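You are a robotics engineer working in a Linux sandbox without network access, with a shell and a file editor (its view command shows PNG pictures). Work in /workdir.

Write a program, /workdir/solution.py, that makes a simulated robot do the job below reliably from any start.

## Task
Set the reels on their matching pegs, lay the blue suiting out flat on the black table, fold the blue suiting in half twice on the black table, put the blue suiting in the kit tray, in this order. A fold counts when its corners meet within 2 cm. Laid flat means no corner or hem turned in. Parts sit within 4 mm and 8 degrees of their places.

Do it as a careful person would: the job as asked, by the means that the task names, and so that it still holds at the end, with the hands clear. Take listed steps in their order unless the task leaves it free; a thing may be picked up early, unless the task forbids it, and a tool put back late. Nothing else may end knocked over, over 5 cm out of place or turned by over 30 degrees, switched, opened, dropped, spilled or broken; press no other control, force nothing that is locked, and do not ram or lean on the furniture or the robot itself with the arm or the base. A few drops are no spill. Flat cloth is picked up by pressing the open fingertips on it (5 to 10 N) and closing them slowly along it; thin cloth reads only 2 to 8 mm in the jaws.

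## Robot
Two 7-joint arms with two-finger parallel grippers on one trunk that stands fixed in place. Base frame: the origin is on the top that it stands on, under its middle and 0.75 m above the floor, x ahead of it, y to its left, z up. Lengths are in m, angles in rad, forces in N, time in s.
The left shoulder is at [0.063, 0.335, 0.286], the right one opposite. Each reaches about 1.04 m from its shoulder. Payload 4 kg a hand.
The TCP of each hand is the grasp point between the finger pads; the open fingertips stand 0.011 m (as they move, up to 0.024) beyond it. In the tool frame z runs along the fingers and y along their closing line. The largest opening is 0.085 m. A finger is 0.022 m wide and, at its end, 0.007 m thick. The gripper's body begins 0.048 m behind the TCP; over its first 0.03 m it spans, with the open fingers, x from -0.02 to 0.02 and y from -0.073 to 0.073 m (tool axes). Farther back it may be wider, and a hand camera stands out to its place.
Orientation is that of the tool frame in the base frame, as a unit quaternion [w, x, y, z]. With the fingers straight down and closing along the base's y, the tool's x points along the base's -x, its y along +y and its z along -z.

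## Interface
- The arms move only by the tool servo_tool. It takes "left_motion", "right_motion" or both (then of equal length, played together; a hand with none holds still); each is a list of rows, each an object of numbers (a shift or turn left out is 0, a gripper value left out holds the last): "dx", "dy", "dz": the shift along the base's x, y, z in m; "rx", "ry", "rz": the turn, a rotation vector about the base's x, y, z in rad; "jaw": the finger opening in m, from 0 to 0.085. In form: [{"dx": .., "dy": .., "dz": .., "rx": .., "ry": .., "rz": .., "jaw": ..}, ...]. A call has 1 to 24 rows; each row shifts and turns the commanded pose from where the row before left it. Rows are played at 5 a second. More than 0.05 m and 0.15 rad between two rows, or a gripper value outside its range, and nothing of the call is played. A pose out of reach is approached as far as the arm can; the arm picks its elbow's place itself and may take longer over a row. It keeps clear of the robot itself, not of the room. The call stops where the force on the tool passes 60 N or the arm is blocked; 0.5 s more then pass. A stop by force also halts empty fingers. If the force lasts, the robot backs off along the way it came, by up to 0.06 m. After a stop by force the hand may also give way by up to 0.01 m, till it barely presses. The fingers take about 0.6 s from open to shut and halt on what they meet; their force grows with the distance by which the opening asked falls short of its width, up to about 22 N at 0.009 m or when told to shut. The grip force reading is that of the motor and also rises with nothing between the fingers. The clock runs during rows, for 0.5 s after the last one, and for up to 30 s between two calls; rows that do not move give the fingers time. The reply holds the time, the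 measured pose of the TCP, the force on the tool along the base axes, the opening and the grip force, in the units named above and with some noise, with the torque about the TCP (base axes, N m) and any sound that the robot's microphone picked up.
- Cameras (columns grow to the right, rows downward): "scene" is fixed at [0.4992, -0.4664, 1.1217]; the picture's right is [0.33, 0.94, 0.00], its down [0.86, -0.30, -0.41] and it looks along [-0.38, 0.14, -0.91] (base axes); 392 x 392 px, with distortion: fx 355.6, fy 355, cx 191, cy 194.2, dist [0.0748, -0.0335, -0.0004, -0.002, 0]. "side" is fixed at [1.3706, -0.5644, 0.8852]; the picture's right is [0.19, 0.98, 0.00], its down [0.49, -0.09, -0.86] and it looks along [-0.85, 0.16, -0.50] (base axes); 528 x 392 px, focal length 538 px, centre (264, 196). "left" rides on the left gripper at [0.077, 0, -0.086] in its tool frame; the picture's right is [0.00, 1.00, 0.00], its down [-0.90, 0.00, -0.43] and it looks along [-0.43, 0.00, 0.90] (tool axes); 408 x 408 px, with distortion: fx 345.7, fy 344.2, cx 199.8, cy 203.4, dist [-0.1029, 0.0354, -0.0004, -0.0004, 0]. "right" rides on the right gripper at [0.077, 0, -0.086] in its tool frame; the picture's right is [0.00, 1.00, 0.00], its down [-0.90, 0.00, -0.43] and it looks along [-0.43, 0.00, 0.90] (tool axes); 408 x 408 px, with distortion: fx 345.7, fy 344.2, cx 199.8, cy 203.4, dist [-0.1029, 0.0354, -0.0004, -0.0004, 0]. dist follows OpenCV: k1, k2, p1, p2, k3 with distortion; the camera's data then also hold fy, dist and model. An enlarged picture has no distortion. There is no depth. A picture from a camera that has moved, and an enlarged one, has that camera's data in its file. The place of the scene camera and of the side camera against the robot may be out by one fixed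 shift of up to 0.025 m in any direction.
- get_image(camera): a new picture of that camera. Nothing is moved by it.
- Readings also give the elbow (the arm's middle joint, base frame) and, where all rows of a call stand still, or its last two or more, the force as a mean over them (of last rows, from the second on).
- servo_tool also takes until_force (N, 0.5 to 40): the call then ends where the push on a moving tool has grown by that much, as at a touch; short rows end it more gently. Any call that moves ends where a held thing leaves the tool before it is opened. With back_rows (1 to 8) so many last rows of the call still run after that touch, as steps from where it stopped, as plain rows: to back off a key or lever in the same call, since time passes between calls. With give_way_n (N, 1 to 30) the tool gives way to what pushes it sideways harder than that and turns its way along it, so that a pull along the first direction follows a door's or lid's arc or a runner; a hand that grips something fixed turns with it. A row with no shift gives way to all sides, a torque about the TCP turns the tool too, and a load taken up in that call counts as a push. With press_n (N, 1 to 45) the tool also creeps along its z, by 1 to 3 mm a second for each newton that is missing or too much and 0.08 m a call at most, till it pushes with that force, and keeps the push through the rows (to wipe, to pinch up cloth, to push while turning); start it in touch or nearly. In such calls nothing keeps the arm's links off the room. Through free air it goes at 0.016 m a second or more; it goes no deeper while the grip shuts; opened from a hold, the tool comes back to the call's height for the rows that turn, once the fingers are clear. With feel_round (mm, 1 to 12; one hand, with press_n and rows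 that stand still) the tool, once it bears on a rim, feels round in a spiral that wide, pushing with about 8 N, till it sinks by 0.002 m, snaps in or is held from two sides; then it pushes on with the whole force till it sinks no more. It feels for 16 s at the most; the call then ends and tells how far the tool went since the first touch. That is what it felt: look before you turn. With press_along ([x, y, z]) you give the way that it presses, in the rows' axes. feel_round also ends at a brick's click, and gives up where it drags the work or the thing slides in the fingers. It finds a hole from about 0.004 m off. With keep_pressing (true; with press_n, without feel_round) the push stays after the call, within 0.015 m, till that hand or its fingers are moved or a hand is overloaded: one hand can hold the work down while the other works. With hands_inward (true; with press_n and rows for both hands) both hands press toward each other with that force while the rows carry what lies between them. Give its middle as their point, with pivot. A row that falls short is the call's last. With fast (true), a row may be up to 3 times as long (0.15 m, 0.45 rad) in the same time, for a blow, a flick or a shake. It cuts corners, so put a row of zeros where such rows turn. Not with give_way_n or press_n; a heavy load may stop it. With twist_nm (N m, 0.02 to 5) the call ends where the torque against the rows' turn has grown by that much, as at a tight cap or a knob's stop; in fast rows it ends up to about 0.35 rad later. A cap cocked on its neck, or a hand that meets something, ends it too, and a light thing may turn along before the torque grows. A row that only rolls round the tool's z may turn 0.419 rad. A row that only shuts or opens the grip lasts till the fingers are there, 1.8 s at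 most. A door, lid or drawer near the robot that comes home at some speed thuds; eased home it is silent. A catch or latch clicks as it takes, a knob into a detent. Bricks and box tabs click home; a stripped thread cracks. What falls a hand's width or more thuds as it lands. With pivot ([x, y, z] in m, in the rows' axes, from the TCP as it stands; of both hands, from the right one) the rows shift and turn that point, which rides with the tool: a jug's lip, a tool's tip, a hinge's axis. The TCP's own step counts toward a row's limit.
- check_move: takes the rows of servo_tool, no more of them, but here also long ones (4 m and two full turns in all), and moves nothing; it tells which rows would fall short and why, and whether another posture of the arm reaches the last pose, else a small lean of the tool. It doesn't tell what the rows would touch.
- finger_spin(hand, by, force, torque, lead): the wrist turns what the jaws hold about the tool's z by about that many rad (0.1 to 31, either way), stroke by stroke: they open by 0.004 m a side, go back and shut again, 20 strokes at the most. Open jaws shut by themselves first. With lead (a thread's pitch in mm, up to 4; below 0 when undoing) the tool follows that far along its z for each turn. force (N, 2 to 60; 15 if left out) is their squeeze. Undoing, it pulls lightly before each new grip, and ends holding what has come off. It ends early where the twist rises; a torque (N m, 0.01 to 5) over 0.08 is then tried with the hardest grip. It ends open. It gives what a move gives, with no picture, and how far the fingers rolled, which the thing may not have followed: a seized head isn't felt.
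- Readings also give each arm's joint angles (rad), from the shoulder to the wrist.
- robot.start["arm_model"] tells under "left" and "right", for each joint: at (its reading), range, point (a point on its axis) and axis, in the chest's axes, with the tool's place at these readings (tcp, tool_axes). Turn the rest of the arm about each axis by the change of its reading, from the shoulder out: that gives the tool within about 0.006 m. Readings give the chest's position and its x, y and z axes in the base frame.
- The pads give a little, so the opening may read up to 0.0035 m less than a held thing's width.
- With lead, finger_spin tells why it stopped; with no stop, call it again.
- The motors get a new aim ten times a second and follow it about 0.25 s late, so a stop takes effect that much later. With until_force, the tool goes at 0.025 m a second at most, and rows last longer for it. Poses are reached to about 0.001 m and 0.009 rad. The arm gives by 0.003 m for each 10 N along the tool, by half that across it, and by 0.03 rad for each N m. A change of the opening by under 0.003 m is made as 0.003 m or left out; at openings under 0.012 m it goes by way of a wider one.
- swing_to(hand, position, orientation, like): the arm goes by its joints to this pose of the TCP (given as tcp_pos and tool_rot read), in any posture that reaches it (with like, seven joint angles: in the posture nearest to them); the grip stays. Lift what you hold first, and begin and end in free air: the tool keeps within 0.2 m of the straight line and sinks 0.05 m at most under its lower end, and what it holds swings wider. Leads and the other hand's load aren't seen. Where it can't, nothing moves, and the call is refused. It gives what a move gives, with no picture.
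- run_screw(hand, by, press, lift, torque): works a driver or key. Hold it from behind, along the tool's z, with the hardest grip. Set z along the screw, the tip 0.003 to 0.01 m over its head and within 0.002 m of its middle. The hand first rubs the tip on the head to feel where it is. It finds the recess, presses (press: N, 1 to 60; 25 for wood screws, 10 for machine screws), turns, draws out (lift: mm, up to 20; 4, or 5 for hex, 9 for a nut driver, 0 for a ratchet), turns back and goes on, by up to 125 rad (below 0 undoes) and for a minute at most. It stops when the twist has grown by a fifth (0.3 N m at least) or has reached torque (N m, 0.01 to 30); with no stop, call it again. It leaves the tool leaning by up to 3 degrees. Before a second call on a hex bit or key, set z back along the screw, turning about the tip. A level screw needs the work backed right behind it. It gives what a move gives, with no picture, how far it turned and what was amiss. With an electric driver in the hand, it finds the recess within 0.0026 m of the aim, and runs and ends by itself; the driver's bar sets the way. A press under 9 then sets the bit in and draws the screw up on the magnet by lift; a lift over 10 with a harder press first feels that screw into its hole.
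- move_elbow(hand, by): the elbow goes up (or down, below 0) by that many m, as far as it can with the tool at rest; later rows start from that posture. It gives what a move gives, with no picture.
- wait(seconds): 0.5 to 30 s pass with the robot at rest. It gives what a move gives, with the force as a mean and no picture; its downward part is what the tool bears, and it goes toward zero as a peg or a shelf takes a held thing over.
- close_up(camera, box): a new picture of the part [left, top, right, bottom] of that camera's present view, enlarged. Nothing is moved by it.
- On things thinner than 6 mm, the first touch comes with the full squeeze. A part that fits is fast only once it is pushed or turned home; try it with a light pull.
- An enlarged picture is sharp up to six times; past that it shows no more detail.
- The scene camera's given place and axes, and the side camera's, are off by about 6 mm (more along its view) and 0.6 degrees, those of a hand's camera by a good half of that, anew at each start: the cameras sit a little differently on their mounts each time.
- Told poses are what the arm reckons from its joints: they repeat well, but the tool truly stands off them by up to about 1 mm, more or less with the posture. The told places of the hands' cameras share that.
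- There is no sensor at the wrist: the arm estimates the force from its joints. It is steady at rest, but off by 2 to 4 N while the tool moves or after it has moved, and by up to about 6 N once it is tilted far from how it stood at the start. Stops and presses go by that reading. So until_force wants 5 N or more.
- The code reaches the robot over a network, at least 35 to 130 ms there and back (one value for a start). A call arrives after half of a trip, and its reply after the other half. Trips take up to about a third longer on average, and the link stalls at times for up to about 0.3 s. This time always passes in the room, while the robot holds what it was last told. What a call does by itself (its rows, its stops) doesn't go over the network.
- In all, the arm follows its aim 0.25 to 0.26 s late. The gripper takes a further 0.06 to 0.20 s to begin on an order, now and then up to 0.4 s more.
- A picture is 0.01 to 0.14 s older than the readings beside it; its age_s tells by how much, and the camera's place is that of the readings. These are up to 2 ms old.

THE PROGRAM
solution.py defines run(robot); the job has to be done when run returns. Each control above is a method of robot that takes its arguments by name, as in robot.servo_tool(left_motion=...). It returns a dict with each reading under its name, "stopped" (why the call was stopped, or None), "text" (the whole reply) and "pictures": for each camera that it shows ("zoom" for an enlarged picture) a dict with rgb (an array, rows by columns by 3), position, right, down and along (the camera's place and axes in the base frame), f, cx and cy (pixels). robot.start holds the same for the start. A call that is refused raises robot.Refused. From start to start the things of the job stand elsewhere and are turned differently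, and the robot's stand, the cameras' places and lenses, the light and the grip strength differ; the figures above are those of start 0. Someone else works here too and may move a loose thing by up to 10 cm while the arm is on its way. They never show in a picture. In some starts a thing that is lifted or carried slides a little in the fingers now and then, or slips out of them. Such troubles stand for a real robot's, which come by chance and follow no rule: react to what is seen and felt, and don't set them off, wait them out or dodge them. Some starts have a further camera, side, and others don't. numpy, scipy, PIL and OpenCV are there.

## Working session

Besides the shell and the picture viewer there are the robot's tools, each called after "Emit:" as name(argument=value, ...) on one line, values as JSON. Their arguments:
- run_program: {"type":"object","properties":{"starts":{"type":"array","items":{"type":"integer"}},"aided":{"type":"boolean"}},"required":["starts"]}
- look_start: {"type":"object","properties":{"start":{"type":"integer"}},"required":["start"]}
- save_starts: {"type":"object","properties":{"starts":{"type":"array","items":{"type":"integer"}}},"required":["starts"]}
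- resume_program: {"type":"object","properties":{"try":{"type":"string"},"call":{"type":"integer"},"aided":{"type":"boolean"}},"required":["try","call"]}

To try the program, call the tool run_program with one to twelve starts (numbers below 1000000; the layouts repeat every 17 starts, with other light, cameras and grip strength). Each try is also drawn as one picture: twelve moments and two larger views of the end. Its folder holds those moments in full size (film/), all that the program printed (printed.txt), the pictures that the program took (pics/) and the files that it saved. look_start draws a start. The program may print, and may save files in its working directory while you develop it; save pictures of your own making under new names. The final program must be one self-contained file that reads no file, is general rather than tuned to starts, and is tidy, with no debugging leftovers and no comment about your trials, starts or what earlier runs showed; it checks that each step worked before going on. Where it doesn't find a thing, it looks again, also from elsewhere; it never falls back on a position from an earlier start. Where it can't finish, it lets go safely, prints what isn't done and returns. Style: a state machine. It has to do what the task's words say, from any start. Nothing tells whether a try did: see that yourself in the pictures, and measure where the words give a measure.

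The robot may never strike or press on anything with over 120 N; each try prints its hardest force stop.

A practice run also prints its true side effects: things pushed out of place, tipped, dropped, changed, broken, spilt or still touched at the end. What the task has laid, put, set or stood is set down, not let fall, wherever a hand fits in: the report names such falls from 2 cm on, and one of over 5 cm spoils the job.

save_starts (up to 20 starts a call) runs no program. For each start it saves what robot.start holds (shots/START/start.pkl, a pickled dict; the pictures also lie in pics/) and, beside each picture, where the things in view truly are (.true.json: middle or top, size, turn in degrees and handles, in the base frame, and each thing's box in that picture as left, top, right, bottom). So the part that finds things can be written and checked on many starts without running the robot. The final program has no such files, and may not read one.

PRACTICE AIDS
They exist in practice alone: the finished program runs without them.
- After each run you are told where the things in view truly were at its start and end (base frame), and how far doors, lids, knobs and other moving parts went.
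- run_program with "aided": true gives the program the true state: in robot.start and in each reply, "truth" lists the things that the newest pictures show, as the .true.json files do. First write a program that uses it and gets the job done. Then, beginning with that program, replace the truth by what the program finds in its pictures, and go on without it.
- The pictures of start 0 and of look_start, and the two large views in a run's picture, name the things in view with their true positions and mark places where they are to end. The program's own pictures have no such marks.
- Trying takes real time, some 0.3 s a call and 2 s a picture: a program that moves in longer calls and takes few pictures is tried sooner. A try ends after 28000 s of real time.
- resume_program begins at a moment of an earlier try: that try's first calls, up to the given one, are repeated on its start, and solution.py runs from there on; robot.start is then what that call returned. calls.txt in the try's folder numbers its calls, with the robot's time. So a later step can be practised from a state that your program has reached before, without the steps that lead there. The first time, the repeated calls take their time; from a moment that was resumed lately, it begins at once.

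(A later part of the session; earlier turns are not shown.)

```bash
cd /workdir; cat src/40_cloth_vision.py src/50_tray_vision.py
```

```text
# ---------------------------------------------------------------- seeing the cloth

SPACING = 0.002  # between the points of an outline


def blueness(rgb):
    return (rgb[..., 2] - rgb[..., 0]) / (rgb[..., 2] + rgb[..., 0] + 16.0)


def cloth_mask(view):
    """The cloth's silhouette, or None. Colour ratios keep shadows out of it."""
    blue = blueness(blur(view.rgb, 0.9))
    smooth = blur(blue, 4)
    if view.seen.mean() < 0.1:
        return None
    ground, peak = np.percentile(smooth[view.seen], [35, 99])
    if peak - ground < 0.12:
        return None
    core = largest(opened((smooth > (ground + peak) / 2) & view.seen, 4))
    if core.sum() * view.step ** 2 < 0.004:
        return None
    around = grown(core, 25) & ~grown(core, 10) & view.seen
    ground = np.median(smooth[around]) if around.any() else ground
    level = ground + 0.45 * (np.percentile(blue[core], 60) - ground)
    mask = opened(closed((blue > level) & grown(core, 30) & view.seen, 3), 1)
    mask = ndimage.binary_fill_holes(largest(mask))
    # Chalk on the table shines through the cloth: bridge the bites that it takes out of the edge.
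    red = cv2.medianBlur(view.rgb[..., 0].astype(np.uint8), 7)
    backdrop = cv2.morphologyEx(red, cv2.MORPH_OPEN, np.ones((81, 81), np.uint8))
    chalk = opened((red > 1.6 * backdrop.astype(float) + 12) & (blur(blue, 2) < level), 3)
    patches, count = ndimage.label(grown(chalk, 14))
    for k in range(1, count + 1):
        patch = patches == k
        if (patch & mask).sum() > 100 and patch.sum() * view.step ** 2 < 0.014:
            hull = cv2.convexHull(cv2.findNonZero((patch & mask).astype(np.uint8)))
            mask = cv2.fillConvexPoly(mask.astype(np.uint8), hull, 1) > 0
    return ndimage.binary_fill_holes(mask)


class Cloth:
    """The cloth as seen from above: its outline (anticlockwise), and where that is hem or corner."""

    def __init__(self, view, mask):
        self.view, self.mask = view, mask
        self.area = mask.sum() * view.step ** 2
        self.centre = view.points(ndimage.center_of_mass(mask))
        self.cut_off = bool((mask & ~ndimage.binary_erosion(view.seen, iterations=4)).any())
        self.depth = (ndimage.distance_transform_edt(mask) - ndimage.distance_transform_edt(~mask)) * view.step
        self.outline = self.trace()
        self.stripes = self.stripe_field()
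        self.hem, self.corner, self.tips = self.read_outline()

    def trace(self):
        contours, _ = cv2.findContours(self.mask.astype(np.uint8), cv2.RETR_EXTERNAL, cv2.CHAIN_APPROX_NONE)
        line = self.view.points(max(contours, key=len)[:, 0, ::-1])
        line = ndimage.gaussian_filter1d(line, 1.5, axis=0, mode="wrap")
        if cv2.contourArea(line.astype(np.float32), oriented=True) < 0:
            line = line[::-1]
        line = np.vstack([line, line[:1]])
        run = np.r_[0, np.cumsum(np.linalg.norm(np.diff(line, axis=0), axis=1))]
        at = np.arange(0, run[-1], SPACING)
        return np.stack([np.interp(at, run, line[:, 0]), np.interp(at, run, line[:, 1])], 1)

    def stripe_field(self):
        """The stripes' direction as a complex number of twice its angle."""
        light = np.log(blur(self.view.rgb[..., :2].mean(-1), 0.8) + 8)
        gx, gy = np.gradient(light)
        square = -(gx + 1j * gy) ** 2 * (self.depth > 0.003)
        return (blur(square.real, 5) + 1j * blur(square.imag, 5)) / (blur(np.abs(square), 5) + 1e-9)

    def read_outline(self):
        """A hem runs along the stripes (+1) or straight across them (-1); two such meet squarely at a corner."""
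        z = self.outline @ [1, 1j]
        along = np.roll(z, -5) - np.roll(z, 5)
        along /= np.abs(along) + 1e-9
        inside = z + 0.008j * along
        stripes = self.view.sample(self.stripes, np.stack([inside.real, inside.imag], 1))
        match = stripes * np.conj(along) ** 2
        match = ndimage.uniform_filter1d(match.real, 5, mode="wrap") + 1j * ndimage.uniform_filter1d(match.imag, 5, mode="wrap")
        skew = np.abs(np.angle(match ** 2)) / 4
        hem = ramp(skew, deg(20), deg(9)) * ramp(np.abs(match), 0.3, 0.6) * np.sign(match.real)
        arms = ndimage.uniform_filter1d(hem, 17, mode="wrap")
        turn = np.angle((np.roll(z, -22) - np.roll(z, -6)) / (np.roll(z, 6) - np.roll(z, 22)))
        corner = np.sqrt(np.maximum(-np.roll(arms, 14) * np.roll(arms, -14), 0)) * ramp(np.abs(turn - math.pi / 2), deg(40), deg(15))
        bend = np.angle((np.roll(z, -10) - z) / (z - np.roll(z, 10)))
        tips = np.flatnonzero((bend == ndimage.maximum_filter1d(bend, 21, mode="wrap")) & (bend > deg(28)))
        return hem, ndimage.maximum_filter1d(corner, 7, mode="wrap"), tips

    def arc(self, i, j):
        """Indices of the outline from i on to j."""
        n = len(self.outline)
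        return np.arange(i, i + (j - i) % n + 1) % n

    def inset(self, points):
        return self.view.sample(self.depth, points)

    def edge_line(self, a, b, first, last, reach):
        """(normal, offset) of the outline where it runs within reach of a-b, from first to last along it."""
        along = unit(b - a)
        s, off = (self.outline - a) @ along, (self.outline - a) @ left_of(along)
        near = (s > first) & (s < last) & (np.abs(off) < reach)
        if near.sum() >= 10:
            vx, vy, px, py = cv2.fitLine((self.outline[near] * 1000).astype(np.float32), cv2.DIST_L1, 0, 0.01, 0.01).ravel()
            a, along = np.array([px, py]) / 1000.0, np.array([vx, vy], float)
        return left_of(along), left_of(along) @ a

    def quad(self):
        """Four corners, anticlockwise, where straight lines laid on the four sides meet."""
        corners = cv2.boxPoints(cv2.minAreaRect((self.outline * 1000).astype(np.float32))) / 1000.0
        corners = corners[np.argsort([bearing(c - corners.mean(0)) for c in corners])].astype(float)
        for reach in (0.03, 0.012, 0.006):
            lines = [self.edge_line(a, b, 0.015, np.linalg.norm(b - a) - 0.015, reach) for a, b in zip(corners, np.roll(corners, -1, 0))]
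            corners = np.array([crossing(m, n) for m, n in zip(lines[-1:] + lines[:-1], lines)])
        return corners

    def sharp_corners(self):
        """The quad's corners, placed by the hems right beside them."""
        quad = self.quad()
        return np.array([crossing(*(self.edge_line(c, quad[(k + side) % 4], 0.008, 0.045, 0.014) for side in (-1, 1))) for k, c in enumerate(quad)])


def crossing(line, other):
    return np.linalg.lstsq([line[0], other[0]], [line[1], other[1]], rcond=None)[0]


def table_edge(view, axis, low, high):
    """Where, between low and high along x (axis 0) or y (1), the dark table ends; or None."""
    light = np.log(blur(view.rgb, 1.0) + 12)
    valid = ndimage.binary_erosion(view.seen & (blueness(blur(view.rgb, 3)) < 0.22), iterations=3)
    change = np.linalg.norm(np.gradient(light, axis=axis), axis=-1) * valid
    strength = np.percentile(change, 80, axis=1 - axis)
    ticks = view.origin[axis] + np.arange(len(strength)) * view.step
    strength[(ticks < low) | (ticks > high)] = 0
    return ticks[np.argmax(strength)] if strength.max() > 0.07 else None


def sides_of(corners):
    return np.linalg.norm(np.roll(corners, -1, 0) - corners, axis=1)


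def rim_of(corners):
    return np.concatenate([np.linspace(a, b, 40) for a, b in zip(corners, np.roll(corners, -1, 0))])


def shape_faults(cloth, corners):
    """How far the silhouette strays from four straight sides, and how far those are from square."""
    missing = -cloth.inset(rim_of(corners)).min()
    outside = max(((a - cloth.outline) @ left_of(unit(b - a))).max() for a, b in zip(corners, np.roll(corners, -1, 0)))
    diagonals = np.linalg.norm(corners[:2] - corners[2:], axis=1)
    return missing, outside, abs(diagonals[0] - diagonals[1])



# ---------------------------------------------------------------- seeing the tray, its pegs and the reels

TRAY_SIZE = np.array([0.29, 0.23])  # toward the row of pegs, and along it
TRAY_RIM, TRAY_FLOOR = 0.022, 0.005
PEG_ROW, PEG_PITCH, PEG_COUNT = 0.111, 0.055, 4  # the row lies that far from the tray's middle
DISC_RADIUS = 0.024  # the coloured disc under each peg
REEL_RADIUS, REEL_HEIGHT, BORE_RADIUS = 0.0175, 0.052, 0.0035
REEL_TOP = TRAY_FLOOR + REEL_HEIGHT


def shades(rgb):
    return np.log(np.asarray(rgb, np.float32) + 10)


def tint(rgb):
    """Colour without brightness."""
    s = shades(rgb)
    return np.stack([s[..., 0] - s[..., 1], s[..., 2] - s[..., 1]], -1)


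def band_mean(image, mask):
    return cv2.filter2D(image, -1, mask.astype(np.float32) / mask.sum(), borderType=cv2.BORDER_REPLICATE)


class Tray:
    """The tray's middle, and the way from there to its row of pegs."""

    def __init__(self, centre, angle):
        self.centre, self.out = np.asarray(centre, float), heading(angle)
        self.along = left_of(self.out)

    def place(self, out, along):
        return self.centre + np.multiply.outer(out, self.out) + np.multiply.outer(along, self.along)

    def local(self, points):
        return (np.asarray(points) - self.centre) @ np.array([self.out, self.along]).T

    def floor_at(self, point):
        return TRAY_FLOOR if (np.abs(self.local(point)) < TRAY_SIZE / 2).all() else 0.0

    @property
    def bed(self):
        """The middle of the compartment that is free for the cloth."""
        return self.place(-0.03, 0.0)

    @property
    def pegs(self):
        return self.place(PEG_ROW, (np.arange(PEG_COUNT) - (PEG_COUNT - 1) / 2) * PEG_PITCH)

    def fitted(self, numbers, points):
        """The tray moved so that the pegs of these numbers stand at these points."""
        old, new = self.pegs[numbers] @ [1, 1j], np.asarray(points) @ [1, 1j]
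        turn = np.exp(1j * np.angle(np.vdot(old - old.mean(), new - new.mean()) + 1e-12))
        centre = new.mean() + (self.centre @ [1, 1j] - old.mean()) * turn
        return Tray([centre.real, centre.imag], bearing(self.out) + np.angle(turn))


def find_tray(picture, near, size):
    """Looks for the tray's light rim on the dark table; its coloured end is the one with the pegs."""
    view = TopView(picture, near, size, TRAY_RIM, 0.003)
    light = np.where(view.seen, shades(view.rgb).mean(-1), np.median(shades(view.rgb)[view.seen]))
    warm = np.where(view.seen, np.clip(tint(view.rgb) @ [1, -1], -0.2, 0.6), 0)
    woody = (np.minimum(light, np.percentile(light, 85)) + warm).astype(np.float32)
    x, y = np.mgrid[-68:69, -68:69] * view.step
    best = (0.45, None, None)
    for angle in np.arange(0, math.pi, deg(2)):
        c, s = heading(angle)
        beyond = np.maximum(np.abs(c * x + s * y) - TRAY_SIZE[0] / 2, np.abs(c * y - s * x) - TRAY_SIZE[1] / 2)
        kernel = np.clip(-beyond / view.step, -1, 1) * (np.abs(beyond) < 0.007)
        kernel = np.where(kernel > 0, kernel / kernel[kernel > 0].sum(), -kernel / kernel[kernel < 0].sum())
        score = cv2.filter2D(woody, -1, kernel.astype(np.float32), borderType=cv2.BORDER_REPLICATE)
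        if score.max() > best[0]:
            best = (score.max(), view.points(np.unravel_index(score.argmax(), score.shape)), angle)
    if best[1] is None:
        return None
    return max((Tray(best[1], best[2] + turn) for turn in (0, math.pi)), key=lambda t: np.ptp(disc_tints(picture, t), axis=0).sum())


def colours_at(picture, points):
    """The colours that a picture shows at points; nan outside of it."""
    u, v = np.moveaxis(project(picture, points), -1, 0)
    rgb = np.asarray(picture["rgb"], np.float32)
    return np.stack([ndimage.map_coordinates(rgb[..., k], [v, u], order=1, cval=np.nan) for k in range(3)], -1)


def lifted(points, z):
    return np.concatenate([points, np.broadcast_to(z, points.shape[:-1])[..., None]], -1)


def spokes(count):
    return np.array([heading(a) for a in np.arange(count) * 2 * math.pi / count])


def disc_tints(picture, tray):
    """The discs' colours, taken near their rims, which stay in sight around a reel."""
    ring = tray.pegs[:, None] + (DISC_RADIUS - 0.003) * spokes(32)
    return np.ma.masked_invalid(tint(colours_at(picture, lifted(ring, TRAY_FLOOR)))).mean(1).filled(0.0)


def fit_circle(picture, centre, radius, z, slack):
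    """The centre of a level circle within slack of a guess, or None if too little of its rim shows."""
    rays, step = spokes(72), 0.0002
    ticks = np.arange(-slack, slack + step / 2, step)
    shifts = np.stack(np.meshgrid(ticks, ticks), -1).reshape(-1, 2)
    for reach in (slack, 0.001):
        offsets = np.arange(-reach - 0.0016, reach + 0.0017, step)
        profile = shades(colours_at(picture, lifted(centre + rays[:, None] * (radius + offsets)[:, None], z)))
        change = np.nan_to_num(ndimage.gaussian_filter(profile, (0.7, 2, 0), order=(0, 1, 0), mode=("wrap", "nearest", "nearest")))
        edge = np.linalg.norm(change - 0.7 * change.mean(-1, keepdims=True), axis=-1)  # shadows count for less
        if reach == slack:
            cells = (shifts @ rays.T - offsets[0]) / step
            votes = ndimage.map_coordinates(np.sqrt(edge), [np.broadcast_to(np.arange(len(rays)), cells.shape), cells], order=1)
            centre = centre + shifts[votes.sum(1).argmax()]
    off = offsets[4:-4][edge[:, 4:-4].argmax(1)]
    on_rim = (np.abs(off - np.median(off)) < 0.0008) & (np.abs(off) < 0.0015)
    model = np.c_[rays, np.ones(len(rays))]
    for _ in range(3):
        if on_rim.mean() < 0.4:
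            return None
        fit = np.linalg.lstsq(model[on_rim], off[on_rim], rcond=None)[0]
        on_rim = np.abs(off - model @ fit) < 0.0006
    return centre + fit[:2]


def find_reels(picture, near, size, z=REEL_TOP, contrast=0.45):
    """The centres of standing reels: light round tops with a dark bore."""
    view = TopView(picture, near, size, z)
    light = blur(shades(view.rgb).mean(-1), 0.8)
    face = np.min([ndimage.shift(light, r / view.step * ray, order=1, mode="nearest") for r in (0.0065, 0.009) for ray in spokes(10)], axis=0)
    score = blur(face - light, 0.8) * view.seen
    patch = np.moveaxis(np.mgrid[-22:23, -22:23], 0, -1) * 0.00025
    radii = (BORE_RADIUS - 0.0015, BORE_RADIUS + 0.0017, REEL_RADIUS - 0.006, REEL_RADIUS - 0.0018, REEL_RADIUS + 0.0018)
    reels = []
    for peak in np.argwhere((score == ndimage.maximum_filter(score, 15)) & (score > contrast / 2)):
        centre, high, low = view.points(peak), face[tuple(peak)], light[tuple(peak)]
        for _ in range(2):
            shade = shades(colours_at(picture, lifted(centre + patch, z))).mean(-1)
            dark = np.nan_to_num(ramp(shade, 0.8 * high + 0.2 * low, 0.5 * (high + low))) * (np.linalg.norm(patch, axis=-1) < 0.0055)
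            centre = centre + np.tensordot(dark, patch, 2) / (dark.sum() + 1e-6)
        bore, lip, top, rim, beyond = (shades(colours_at(picture, lifted(centre + r * spokes(24), z))) for r in radii)
        edge, unevenness = (np.median(np.nan_to_num(np.linalg.norm(rim - other, axis=1))) for other in (beyond, top))
        size = math.sqrt(dark.sum() / math.pi) * 0.00025
        if np.percentile((lip - bore).mean(1), 10) > contrast and edge > max(0.25, 2 * unevenness) and abs(size - BORE_RADIUS) < 0.001:
            reels.append(centre)
    return reels


def thread_tints(picture, reel, reels):
    """Colour samples of the thread, from that part of a reel's side that the camera sees."""
    eye = np.asarray(picture["position"])
    turns = bearing(eye[:2] - reel) + np.linspace(-0.7, 0.7, 9)
    side = np.array([[*(reel + (REEL_RADIUS - 0.002) * heading(a)), z] for a in turns for z in np.linspace(0.014, 0.048, 12)])
    on_top = eye[:2] + (side[:, :2] - eye[:2]) * (REEL_TOP - eye[2]) / (side[:, 2:] - eye[2])
    clear = np.all([np.linalg.norm(on_top - c, axis=1) > REEL_RADIUS + 0.003 for c in reels], axis=0)
    tints = tint(colours_at(picture, side[clear]))
    return tints[np.isfinite(tints).all(1)]


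def fit_mount(sightings):
    """How a hand's camera sits on its mount, so that all its sightings of a thing agree.

    Takes, for each thing, a list of (picture, point at which it shows the thing)."""
    groups = [[(p, project(p, point), point[2]) for p, point in seen] for seen in sightings if len(seen) > 1]

    def misfit(mount):
        places = [np.array([on_level(remounted(p, mount), uv, z) for p, uv, z in group]) for group in groups]
        apart = np.concatenate([(p - p.mean(0)).ravel() / 0.0004 for p in places])
        return np.r_[apart / (1 + apart ** 2) ** 0.25, mount[:3] / 0.003, mount[3:] / deg(0.4)]

    return least_squares(lambda milli: misfit(milli / 1000), np.zeros(6), diff_step=1e-3).x / 1000 if groups else np.zeros(6)


class TraySurvey:
    """What several pictures of one hand's camera tell: its mount, the tray and the standing reels."""

    def __init__(self, pictures, near):
        trays = [find_tray(p, near, 0.6) for p in pictures]
        self.tray = trays[0]
        if self.tray is None or any(t and np.linalg.norm(t.centre - self.tray.centre) > 0.025 for t in trays):
            raise Trouble("the tray isn't where it was")
        discs, reels = [[] for _ in range(PEG_COUNT)], []
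        for picture, tray in zip(pictures, trays):
            for k, peg in enumerate(tray.pegs if tray and tray.out @ self.tray.out > 0.9 else []):
                centre = fit_circle(picture, peg, DISC_RADIUS, TRAY_FLOOR, 0.005)
                discs[k] += [] if centre is None else [(picture, np.r_[centre, TRAY_FLOOR])]
            for centre in find_reels(picture, self.tray.centre, 0.56):
                known = [r for r in reels if np.linalg.norm(r[0][1][:2] - centre) < 0.02]
                reels += [] if known else [[]]
                (known or reels)[-1].append((picture, self.at_true_height(picture, centre)))
        reels = sorted((r for r in reels if len(r) > 1), key=len, reverse=True)[:PEG_COUNT]
        self.mount = fit_mount(reels + discs)
        self.reels = [self.place(r) for r in reels]
        pegs = {k: self.place(d) for k, d in enumerate(discs) if len(d) > 1}
        pegs.update({k: r for k, p in enumerate(self.tray.pegs) for r in self.reels if np.linalg.norm(r - p) < 0.014})
        if len(pegs) < 2:
            raise Trouble("the pegs don't show")
        self.tray = self.tray.fitted(list(pegs), list(pegs.values()))
        pictures = [remounted(p, self.mount) for p in pictures]
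        self.disc_tints = disc_tints(pictures[0], self.tray)
        self.threads = [np.concatenate([thread_tints(p, r, self.reels) for p in pictures]) for r in self.reels]

    def at_true_height(self, picture, centre):
        z = self.tray.floor_at(centre) + REEL_HEIGHT
        return np.r_[on_level(picture, project(picture, [*centre, REEL_TOP]), z), z]

    def place(self, sightings):
        return np.median([on_level(remounted(p, self.mount), project(p, point), point[2]) for p, point in sightings], axis=0)

    def match(self, discs):
        """{peg number: place of the reel of its colour}. Thread is duller than the paint."""
        wanted = 0.4 * np.median(discs, axis=0) + 0.6 * discs
        cost = np.zeros((len(self.reels), PEG_COUNT))
        for k, (reel, thread) in enumerate(zip(self.reels, self.threads)):
            cost[k] = ((np.median(thread, axis=0) - wanted) ** 2).sum(1) if len(thread) >= 15 else 0.0
            cost[k] -= 0.05 * (np.linalg.norm(self.tray.pegs - reel, axis=1) < 0.006)
        return {int(peg): self.reels[k] for k, peg in zip(*linear_sum_assignment(cost))}
```

```bash
cd /workdir; cat src/60_reels.py src/70_flat.py
```

```text
# ---------------------------------------------------------------- the reels

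REEL_GRIP = REEL_HEIGHT + 0.002  # the TCP stands this high over the foot of a reel that it holds
PEG_TIP = 0.04
REEL_HOLDS = [(180, 0), (210, 0), (210, -10), (240, -12), (150, 0), (210, -18), (120, 0), (90, 0)]  # yaw and tilt, degrees


def clearance(way, things):
    """How near a broken line comes to any of some places."""
    line = np.concatenate([np.linspace(a[:2], b[:2], 30) for a, b in zip(way, way[1:])])
    return min((np.linalg.norm(line - t, axis=1).min() for t in things), default=1.0)


class ReelStates:
    """The left hand sets the reels on their pegs."""

    def locate_tray(self):
        rig = self.rig
        scene = rig.picture("scene")
        tray = find_tray(scene, [0.15, 0.0], 1.0) if self.visits["locate_tray"] == 1 else None
        for y in (0.0, -0.15, 0.15):
            if tray is None:
                rig.travel({"left": rig.camera_pose([0.22, y], 0.55, deg(20))}, height=0.2, strict=False)
                tray = find_tray(rig.picture("left"), [0.22, y], 0.7)
        if tray is None:
            raise Trouble("the tray doesn't show")
        self.tray = tray
        return self.survey_tray

    def survey_tray(self):
        """Looks at the tray from three sides, which also tells how the camera sits on the hand."""
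        rig, pictures = self.rig, []
        self.fallback = self.locate_tray
        yaws = sorted(map(deg, (30, 120, 210)), key=lambda yaw: abs(yaw - rig.pose("left")[3]))
        for yaw, z in zip(yaws, (0.31, 0.27, 0.23)):
            rig.travel({"left": pose(self.tray.centre, z, yaw, 0.22)}, height=0.14, jaw=0.085, strict=False)
            pictures.append(rig.picture("left"))
        survey = TraySurvey(pictures, self.tray.centre)
        rig.mount["left"] = rig.mount["left"] + survey.mount
        self.discs = survey.disc_tints if self.discs is None else self.discs
        self.tray, self.reels = survey.tray, survey.match(self.discs)
        self.fallback = self.survey_tray
        if len(self.reels) < PEG_COUNT:
            return self.stand_reel_up
        return self.take_reel if self.loose_reels() else self.reels_done

    def loose_reels(self):
        return [k for k, place in self.reels.items() if np.linalg.norm(place - self.tray.pegs[k]) > 0.004]

    def carry_way(self, k):
        """Where reel k goes: in at its peg from the side of the open floor, or aside if that peg is taken."""
        others = [place for j, place in self.reels.items() if j != k]
        peg = self.tray.pegs[k]
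        way = [self.reels[k], peg - 0.045 * self.tray.out, peg]
        if clearance([peg, peg], others) < 0.03:
            way = [self.reels[k], self.free_spot(others)]
        return way, clearance(way, others) > 2 * REEL_RADIUS + 0.005

    def free_spot(self, others):
        spots = [self.tray.place(a, b) for a in (-0.03, 0.02, -0.08) for b in (0.0, -0.055, 0.055)]
        return max(spots, key=lambda s: min(clearance([s, s], others), 0.09))

    def take_reel(self):
        rig = self.rig
        k = max(self.loose_reels(), key=lambda k: (len(self.carry_way(k)[0]), self.carry_way(k)[1], self.tray.local(self.reels[k])[0]))
        way, low = self.carry_way(k)
        floor = self.tray.floor_at(way[0])
        others = [place for j, place in self.reels.items() if j != k] + list(self.tray.pegs)
        for yaw, tilt in np.radians(REEL_HOLDS):
            fingers = [way[0] + 0.03 * left_of(heading(yaw)) * side for side in (-1, 1)]
            poses = [pose(way[0], z, yaw, tilt) for z in (0.13, floor + REEL_GRIP)] + [pose(way[-1], z, yaw, tilt) for z in (0.12, REEL_GRIP)]
            if min(clearance([f, f], [o for o in others if np.linalg.norm(o - way[0]) > 0.02]) for f in fingers) > 0.024 and rig.reaches({"left": poses}, 0.05):
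                break
        else:
            raise Trouble("no hold reaches both the reel and its peg")
        rig.travel({"left": poses[0]}, height=0.13, jaw=0.052)
        seen = find_reels(rig.picture("left"), way[0], 0.06, floor + REEL_HEIGHT)
        if not seen or np.linalg.norm(seen[0] - way[0]) > 0.005:
            raise Trouble("the reel isn't where it was")
        self.reels[k] = seen[0]
        grip = pose(seen[0], floor + REEL_GRIP, yaw, tilt)
        rig.move({"left": [grip + [0, 0, 0.035, 0, 0, 0]]})
        if rig.move({"left": [grip]}, until_force=10):
            raise Trouble("the fingers met something on the way down to the reel")
        rig.trim("left", grip)
        rig.play({"left": [{"jaw": 0.04}, {"jaw": 0.02}]})
        if abs(rig.gap("left") - 2 * REEL_RADIUS) > 0.006:
            raise Trouble("the jaws didn't shut on the reel")
        at = rig.pose("left")
        foot = np.r_[seen[0], floor] - at[:3]
        foot[:2] -= (foot[:2] @ left_of(heading(yaw))) * left_of(heading(yaw))  # the jaws centre it
        self.held = (k, grip, tool_axes(at).T @ foot, low)
        return self.set_reel

    def set_reel(self):
        rig = self.rig
        k, grip, foot, low = self.held
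        way = self.carry_way(k)[0]

        def with_foot_at(xy, z, turned):
            return np.r_[np.r_[xy, z] - tool_axes(turned) @ foot, turned[3:]]

        height = (PEG_TIP if low else REEL_TOP) + 0.008
        rig.move({"left": [with_foot_at(p, height, grip) for p in way]}, step=0.025)
        picture = rig.picture("left")
        at = rig.pose("left")
        top = at[:3] + tool_axes(at) @ foot + [0, 0, REEL_HEIGHT]
        seen = [s for s in find_reels(picture, top, 0.05, top[2], contrast=0.2) if np.linalg.norm(s - top[:2]) < 0.0045]
        if not seen and self.visits["put_reel_back"] < 3:
            raise Trouble("the reel has slid in the fingers")
        aim, across = way[-1], left_of(heading(at[3]))
        disc = fit_circle(picture, aim, DISC_RADIUS, TRAY_FLOOR, 0.003)
        say('in hand', k, [r3((s - top[:2]) * 1000, 1) for s in seen], 'disc', None if disc is None else r3((disc - way[-1]) * 1000, 1), 'gap', rig.gap('left'), 't', rig.now['time'])
        if seen and disc is not None:
            aim = (aim + disc) / 2 + across * (((disc - aim) / 2 - seen[0] + top[:2]) @ across)
        rig.trim("left", with_foot_at(aim, height, at))
        seat = with_foot_at(aim, TRAY_FLOOR + 0.001, at)
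        rig.move({"left": [seat]}, step=0.01, until_force=6)
        if rig.pose("left")[2] - seat[2] > 0.015:
            rig.shift(["left"], [0, 0, 0.002])
            rig.play({"left": [{}]}, press_n=8, press_along=[0, 0, -1], feel_round=5)
            say('  felt', rig.now['text'][:300])
            rig.move({"left": [np.r_[rig.pose("left")[:2], seat[2:]]]}, step=0.01, until_force=8)
        if rig.pose("left")[2] - seat[2] > 0.015:
            raise Trouble("the reel didn't go onto its peg")
        self.leave_reel()
        self.reels[k] = way[-1]
        return self.take_reel if self.loose_reels() else self.survey_tray

    def leave_reel(self):
        self.rig.play({"left": [{"jaw": 0.044}, {"dz": 0.03}, {"dz": 0.04}]})
        self.held = None

    def put_reel_back(self):
        rig, grip = self.rig, self.held[1]
        self.visits["put_reel_back"] += 1
        if rig.gap("left") > 0.028:
            rig.travel({"left": grip + [0, 0, 0.035, 0, 0, 0]}, height=0.13, step=0.025, strict=False)
            rig.move({"left": [grip]}, step=0.01, until_force=6, strict=False)
        self.leave_reel()

    def stand_reel_up(self):
        raise Trouble("a reel is missing")


# ---------------------------------------------------------------- laying the cloth flat

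SIDE = 0.297  # of the square cloth
PINCH = 0.044  # the opening with which cloth is pinched up
LOOK_HEIGHT = 0.52
LOOKOUTS = [(0.18, -0.70), (0.05, -0.82), (0.24, -0.5), (0.24, -0.1), (0.24, 0.12), (-0.15, -0.7)]
LEFT_WAIT = pose((0.40, -0.27), 0.2, deg(85), deg(35))
LEFT_LINE = -0.485  # the y along which the left hand lays the cloth


class Table:
    """The front edge and the right end of the table, as far as they have been seen."""

    def __init__(self):
        self.fronts, self.ends = [], []

    def note(self, view):
        for found, edge in ((self.fronts, table_edge(view, 0, 0.3, 0.46)), (self.ends, table_edge(view, 1, -1.1, -0.82))):
            found += [] if edge is None else [edge]

    @property
    def front(self):
        if not self.fronts:
            raise Trouble("the table's edge doesn't show")
        return np.median(self.fronts) - 0.006

    def margin(self, points):
        """How far inside the edges points lie."""
        end = np.median(self.ends) + 0.006 if self.ends else -np.inf
        return np.minimum(self.front - points[..., 0], points[..., 1] - end)


def pinch_spot(cloth, table, tip, yaw):
    """The place nearest to a tip at which both open fingertips stand on the cloth, or None."""
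    ticks = np.arange(-0.07, 0.071, 0.002)
    spots = tip + np.stack(np.meshgrid(ticks, ticks), -1).reshape(-1, 2)
    feet = spots + np.array([[(PINCH / 2 + 0.003) * a * left_of(heading(yaw)) + 0.013 * b * heading(yaw)] for a in (-1, 1) for b in (-1, 1)])
    off_cloth = np.maximum(0.005 - cloth.inset(feet), 0).mean(0)
    cost = np.linalg.norm(spots - tip, axis=1) + 6 * off_cloth + (table.margin(feet).min(0) < 0.006)
    return spots[cost.argmin()] if cost.min() < 0.075 else None


class Pair:
    """Two tips of the outline by which the hands could spread the cloth, and how much they promise."""

    def __init__(self, cloth, table, i, j):
        self.tips = cloth.outline[[i, j]]
        self.span = np.linalg.norm(self.tips[0] - self.tips[1])
        self.yaw = bearing(self.tips[0] - self.tips[1])
        arc = min(cloth.arc(i, j), cloth.arc(j, i), key=len)
        line = cloth.outline[arc]
        free = table.margin(line) > 0.004
        self.hem = max(np.maximum(way * cloth.hem[arc] * free, 0).mean() for way in (-1, 1))
        self.corners = cloth.corner[[i, j]] * (table.margin(self.tips) > 0.004)
        bulge = np.abs((line - self.tips[0]) @ left_of(heading(self.yaw))).max()
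        hem_length = min(self.hem * len(arc) * SPACING, SIDE) * ramp(bulge, 0.09, 0.03)
        self.score = hem_length + 0.05 * self.corners.sum() + 0.5 * min(self.span, SIDE) - 0.5 * bulge - 4 * max(self.span - SIDE - 0.02, 0)
        self.whole = self.corners.min() > 0.5 and self.hem > 0.75 and abs(self.span - SIDE) < 0.03


class FlatStates:
    """Both hands spread the cloth, again and again by the best pair of tips, till it lies flat."""

    def view_cloth(self, spot, size=0.52, yaw=0.0):
        """The cloth as the right hand's camera sees it from over a spot, or None."""
        rig = self.rig
        eye = np.array([min(spot[0], 0.25), spot[1]])
        rig.travel({"right": rig.camera_pose(eye, LOOK_HEIGHT, yaw)}, height=0.2, jaw=0.085, strict=False)
        rig.untwist("right")
        view = TopView(rig.close_up("right", [*spot, 0.0], size), spot, size + 0.06)
        self.table.note(view)
        mask = cloth_mask(view)
        return None if mask is None else Cloth(view, mask)

    def see_cloth(self, size=0.5):
        rig = self.rig
        if np.linalg.norm((rig.pose("left") - LEFT_WAIT)[:3]) > 0.01:
            rig.travel({"left": LEFT_WAIT}, height=0.15, jaw=PINCH, strict=False)
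        for spot in [self.cloth_at] + LOOKOUTS:
            for _ in range(3):
                cloth = self.view_cloth(spot, size, 0.0 if spot[1] < -0.4 else deg(100))
                size = 0.56
                if cloth is None:
                    break
                self.cloth_at = spot = cloth.centre
                if not cloth.cut_off:
                    return cloth
        raise Trouble("the suiting doesn't show")

    def base_clearance(self, spot, yaw):
        """How far from the right arm's base a hand passes that leans from a spot toward yaw."""
        return (self.rig.base["right"] - spot) @ left_of(heading(yaw))

    def left_leans(self, spot, wanted):
        """(yaw, tilt), the best first, with which the left hand gets to a spot past the right arm's base.

        The less it leans, the better it pinches."""
        rig, leans = self.rig, []
        for tilt in np.radians([22, 30, 38, 46]):
            for yaw in np.radians(np.arange(50, 131, 8)):
                wrist = np.r_[spot, 0.03] - HAND_LENGTH * tool_axes(pose(spot, 0, yaw, tilt))[:, 2]
                if np.linalg.norm(wrist - rig.shoulder["left"]) < ARM_LENGTH - 0.005 and self.base_clearance(spot, yaw) > 0.112:
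                    leans.append((yaw, tilt))
        return sorted(leans, key=lambda lean: abs(lean[0] - wanted) + 1.5 * lean[1])

    def holds_for(self, cloth, pair):
        """{hand: pose} for pinching a pair of tips, or None if the hands don't get there."""
        right = pinch_spot(cloth, self.table, pair.tips[1], pair.yaw)
        near = pinch_spot(cloth, self.table, pair.tips[0], deg(90))
        if right is None or near is None or np.linalg.norm(right - self.rig.base["right"]) < 0.24:
            return None
        for yaw, tilt in self.left_leans(near, pair.yaw)[:6]:
            left = pinch_spot(cloth, self.table, pair.tips[0], yaw)
            if left is not None and np.linalg.norm(left - right) > 0.11:
                holds = {"left": pose(left, 0.025, yaw, tilt), "right": pose(right, 0.025, pair.yaw)}
                if self.rig.reaches({h: [p + UP, p] for h, p in holds.items()}, PINCH):
                    return holds
        return None

    def judge_spread(self):
        """Looks at the cloth and chooses what brings it nearer to lying flat."""
        self.fallback = self.judge_spread
        self.cloth = cloth = self.see_cloth()
        note('cloth', cloth=cloth)
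        corners = cloth.quad()
        sides, faults = sides_of(corners), shape_faults(cloth, corners)
        say('  quad', r3(sides), r3(faults), 'area', r3(cloth.area / SIDE ** 2, 3), 'margin', r3(self.table.margin(cloth.outline).min()))
        hangs_over = self.table.margin(cloth.outline).min() < -0.003
        if faults[0] < 0.012 and faults[1] < 0.009 and not hangs_over and sides.min() > 0.281 and cloth.area > 0.94 * SIDE ** 2:
            say('  FLAT')
            return self.fold_square
        pairs = [Pair(cloth, self.table, i, j) for i in cloth.tips for j in cloth.tips if i != j]
        if self.pair and self.pair.whole and cloth.area > 0.85 * SIDE ** 2:  # a fault that hanging leaves has to be stretched out
            fault = min(rim_of(corners), key=lambda point: cloth.inset([point])[0])
            for pair in (p for p in pairs if clearance(p.tips, [fault]) < 0.05):
                pair.score, pair.whole = pair.score + 0.25, False
        pairs = sorted((p for p in pairs if p.span > 0.14 and deg(15) < p.yaw < deg(165)), key=lambda p: -p.score)
        promising = self.spreads == 0 or cloth.area > 0.38 * SIDE ** 2 and (self.spreads or 0) < 5
        for pair in pairs[:12] if promising else []:
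            self.pair, self.holds = pair, self.holds_for(cloth, pair)
            if self.holds and pair.score > 0.03:
                say('  pair', 'score', r3(pair.score), 'hem', r3(pair.hem, 2), r3(pair.corners, 1), pair.whole, 'best', r3(pairs[0].score), 'left', r3(self.holds['left'][:2]), r3(np.degrees(self.holds['left'][3:5]), 0))
                note('holds', holds=self.holds)
                return self.spread
        return self.pull_open

    def pull_open(self):
        """The right hand lifts the best corner and draws it to where the left hand can join in."""
        rig, cloth, self.spreads, self.pair = self.rig, self.cloth, 0, None
        tip = cloth.outline[max(cloth.tips, key=lambda i: cloth.corner[i] + 3 * np.linalg.norm(cloth.outline[i] - cloth.centre))]
        near = cloth.outline[np.linalg.norm(cloth.outline - tip, axis=1) < 0.05]
        start, end = np.array([0.06, -0.84]), np.array([self.table.front - 0.075, LEFT_LINE + 0.035])
        outward = bearing(tip - near.mean(0))
        turn = nearest_turn(bearing(end - start) - outward, 0.0)
        yaw = nearest_turn(outward + math.pi / 2, deg(80) - turn / 2, math.pi)
        spot = pinch_spot(cloth, self.table, tip, yaw)
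        if spot is None:
            spot = cloth.view.points(np.unravel_index(cloth.depth.argmax(), cloth.depth.shape))
        note('holds', holds={'right': pose(spot, 0, yaw)})
        say('  pull', rig.pinch({"right": pose(spot, 0.025, yaw)}, PINCH))
        rig.move({"right": [pose((spot + cloth.centre) / 2, 0.12, yaw), pose(start, 0.22, yaw + turn)]}, step=0.04)
        rig.move({"right": [pose(start + 0.9 * (end - start), 0.05, yaw + turn), pose(end, 0.033, yaw + turn)]}, step=0.03)
        rig.let_go(["right"], 0.012 * unit(end - start))
        self.cloth_at = end + 0.4 * (start - end)
        return self.judge_spread

    def spread(self):
        """Lifts the cloth by two tips, draws it taut and lays it toward the table's front edge.

        Held corners would curl under on the table, so they are let go just at the edge."""
        rig, pair = self.rig, self.pair
        self.spreads = (self.spreads or 0) + 1
        gaps = rig.pinch(self.holds, PINCH)
        span = np.linalg.norm(self.holds["left"][:2] - self.holds["right"][:2])
        whole = pair.whole and max(gaps) < 0.0028

        def way(*stations):
            return {"left": [pose((x, LEFT_LINE), z, np.interp(x, [0.13, 0.28], [deg(64), deg(88)]), deg(45)) for x, z in stations],
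                    "right": [pose((x, LEFT_LINE - span), z, deg(90)) for x, z in stations]}

        span = span + (SIDE - 0.009 - pair.span if whole else -0.005)
        rig.move(way((0.2, 0.2), (0.17, 0.33)), step=0.035)
        for _ in range(0 if whole else 2):
            taut = rig.shift(["right"], [0, -0.072, 0], rows=24, until_force=5)
            span = rig.pose("left")[1] - rig.pose("right")[1] - 0.008 * taut
            if taut:
                break
        say('  spread', r3(gaps, 4), 'span', r3(span), whole, 't', rig.now['time'])
        rig.move(way((0.13, 0.33), (0.13, 0.3)), step=0.02)
        reach = self.table.front + 0.018 + 0.03  # x + z stays the same, so the cloth is neither dragged nor pleated
        rig.move(way((0.13, 0.285), (0.145, reach - 0.145), (0.28, reach - 0.28), (reach - 0.03, 0.03)), step=0.02)
        rig.let_go(["right"], (0.0, 0.0))
        self.cloth_at = np.array([0.24, LEFT_LINE - SIDE / 2 + 0.02])
        return self.draw_back

    def draw_back(self):
        """The right hand pins the cloth before the left lets go, so it can't slide off, and draws it back."""
        rig = self.rig
        cloth = self.view_cloth(self.cloth_at)
        if cloth is not None: note('cloth', cloth=cloth)
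        if cloth is None or cloth.area < 0.3 * SIDE ** 2:
            raise Trouble("too little of the suiting lies on the table")
        rear_x = max(cloth.outline[np.abs(cloth.outline[:, 1] - cloth.centre[1] - side) < 0.005, 0].min(initial=cloth.centre[0]) for side in (-0.035, 0.035))
        start = np.array([rear_x + 0.024, cloth.centre[1]])
        rear = [i for i in cloth.tips if cloth.corner[i] > 0.5 and cloth.outline[i, 0] < start[0] + 0.02]
        square = len(rear) == 2 and np.ptp(cloth.outline[rear, 1]) > SIDE - 0.02
        if square:
            by = np.array([self.table.front - 0.01 - SIDE, LEFT_LINE + 0.02]) - cloth.outline[rear].max(0)
        else:
            by = np.array([min(self.table.front - SIDE + 0.005 - cloth.outline[:, 0].min(), -0.03), 0.0])
        say('  back', square, r3(by))
        rig.pin("right", start, 0.0, 0.07)
        rig.shift(HANDS, [0.035, 0, 0], rows=3)
        rig.let_go(["left"], (0.0, 0.0))
        rig.slide("right", by - [0.035, 0])
        self.cloth_at = cloth.centre + by
        return self.judge_spread
```

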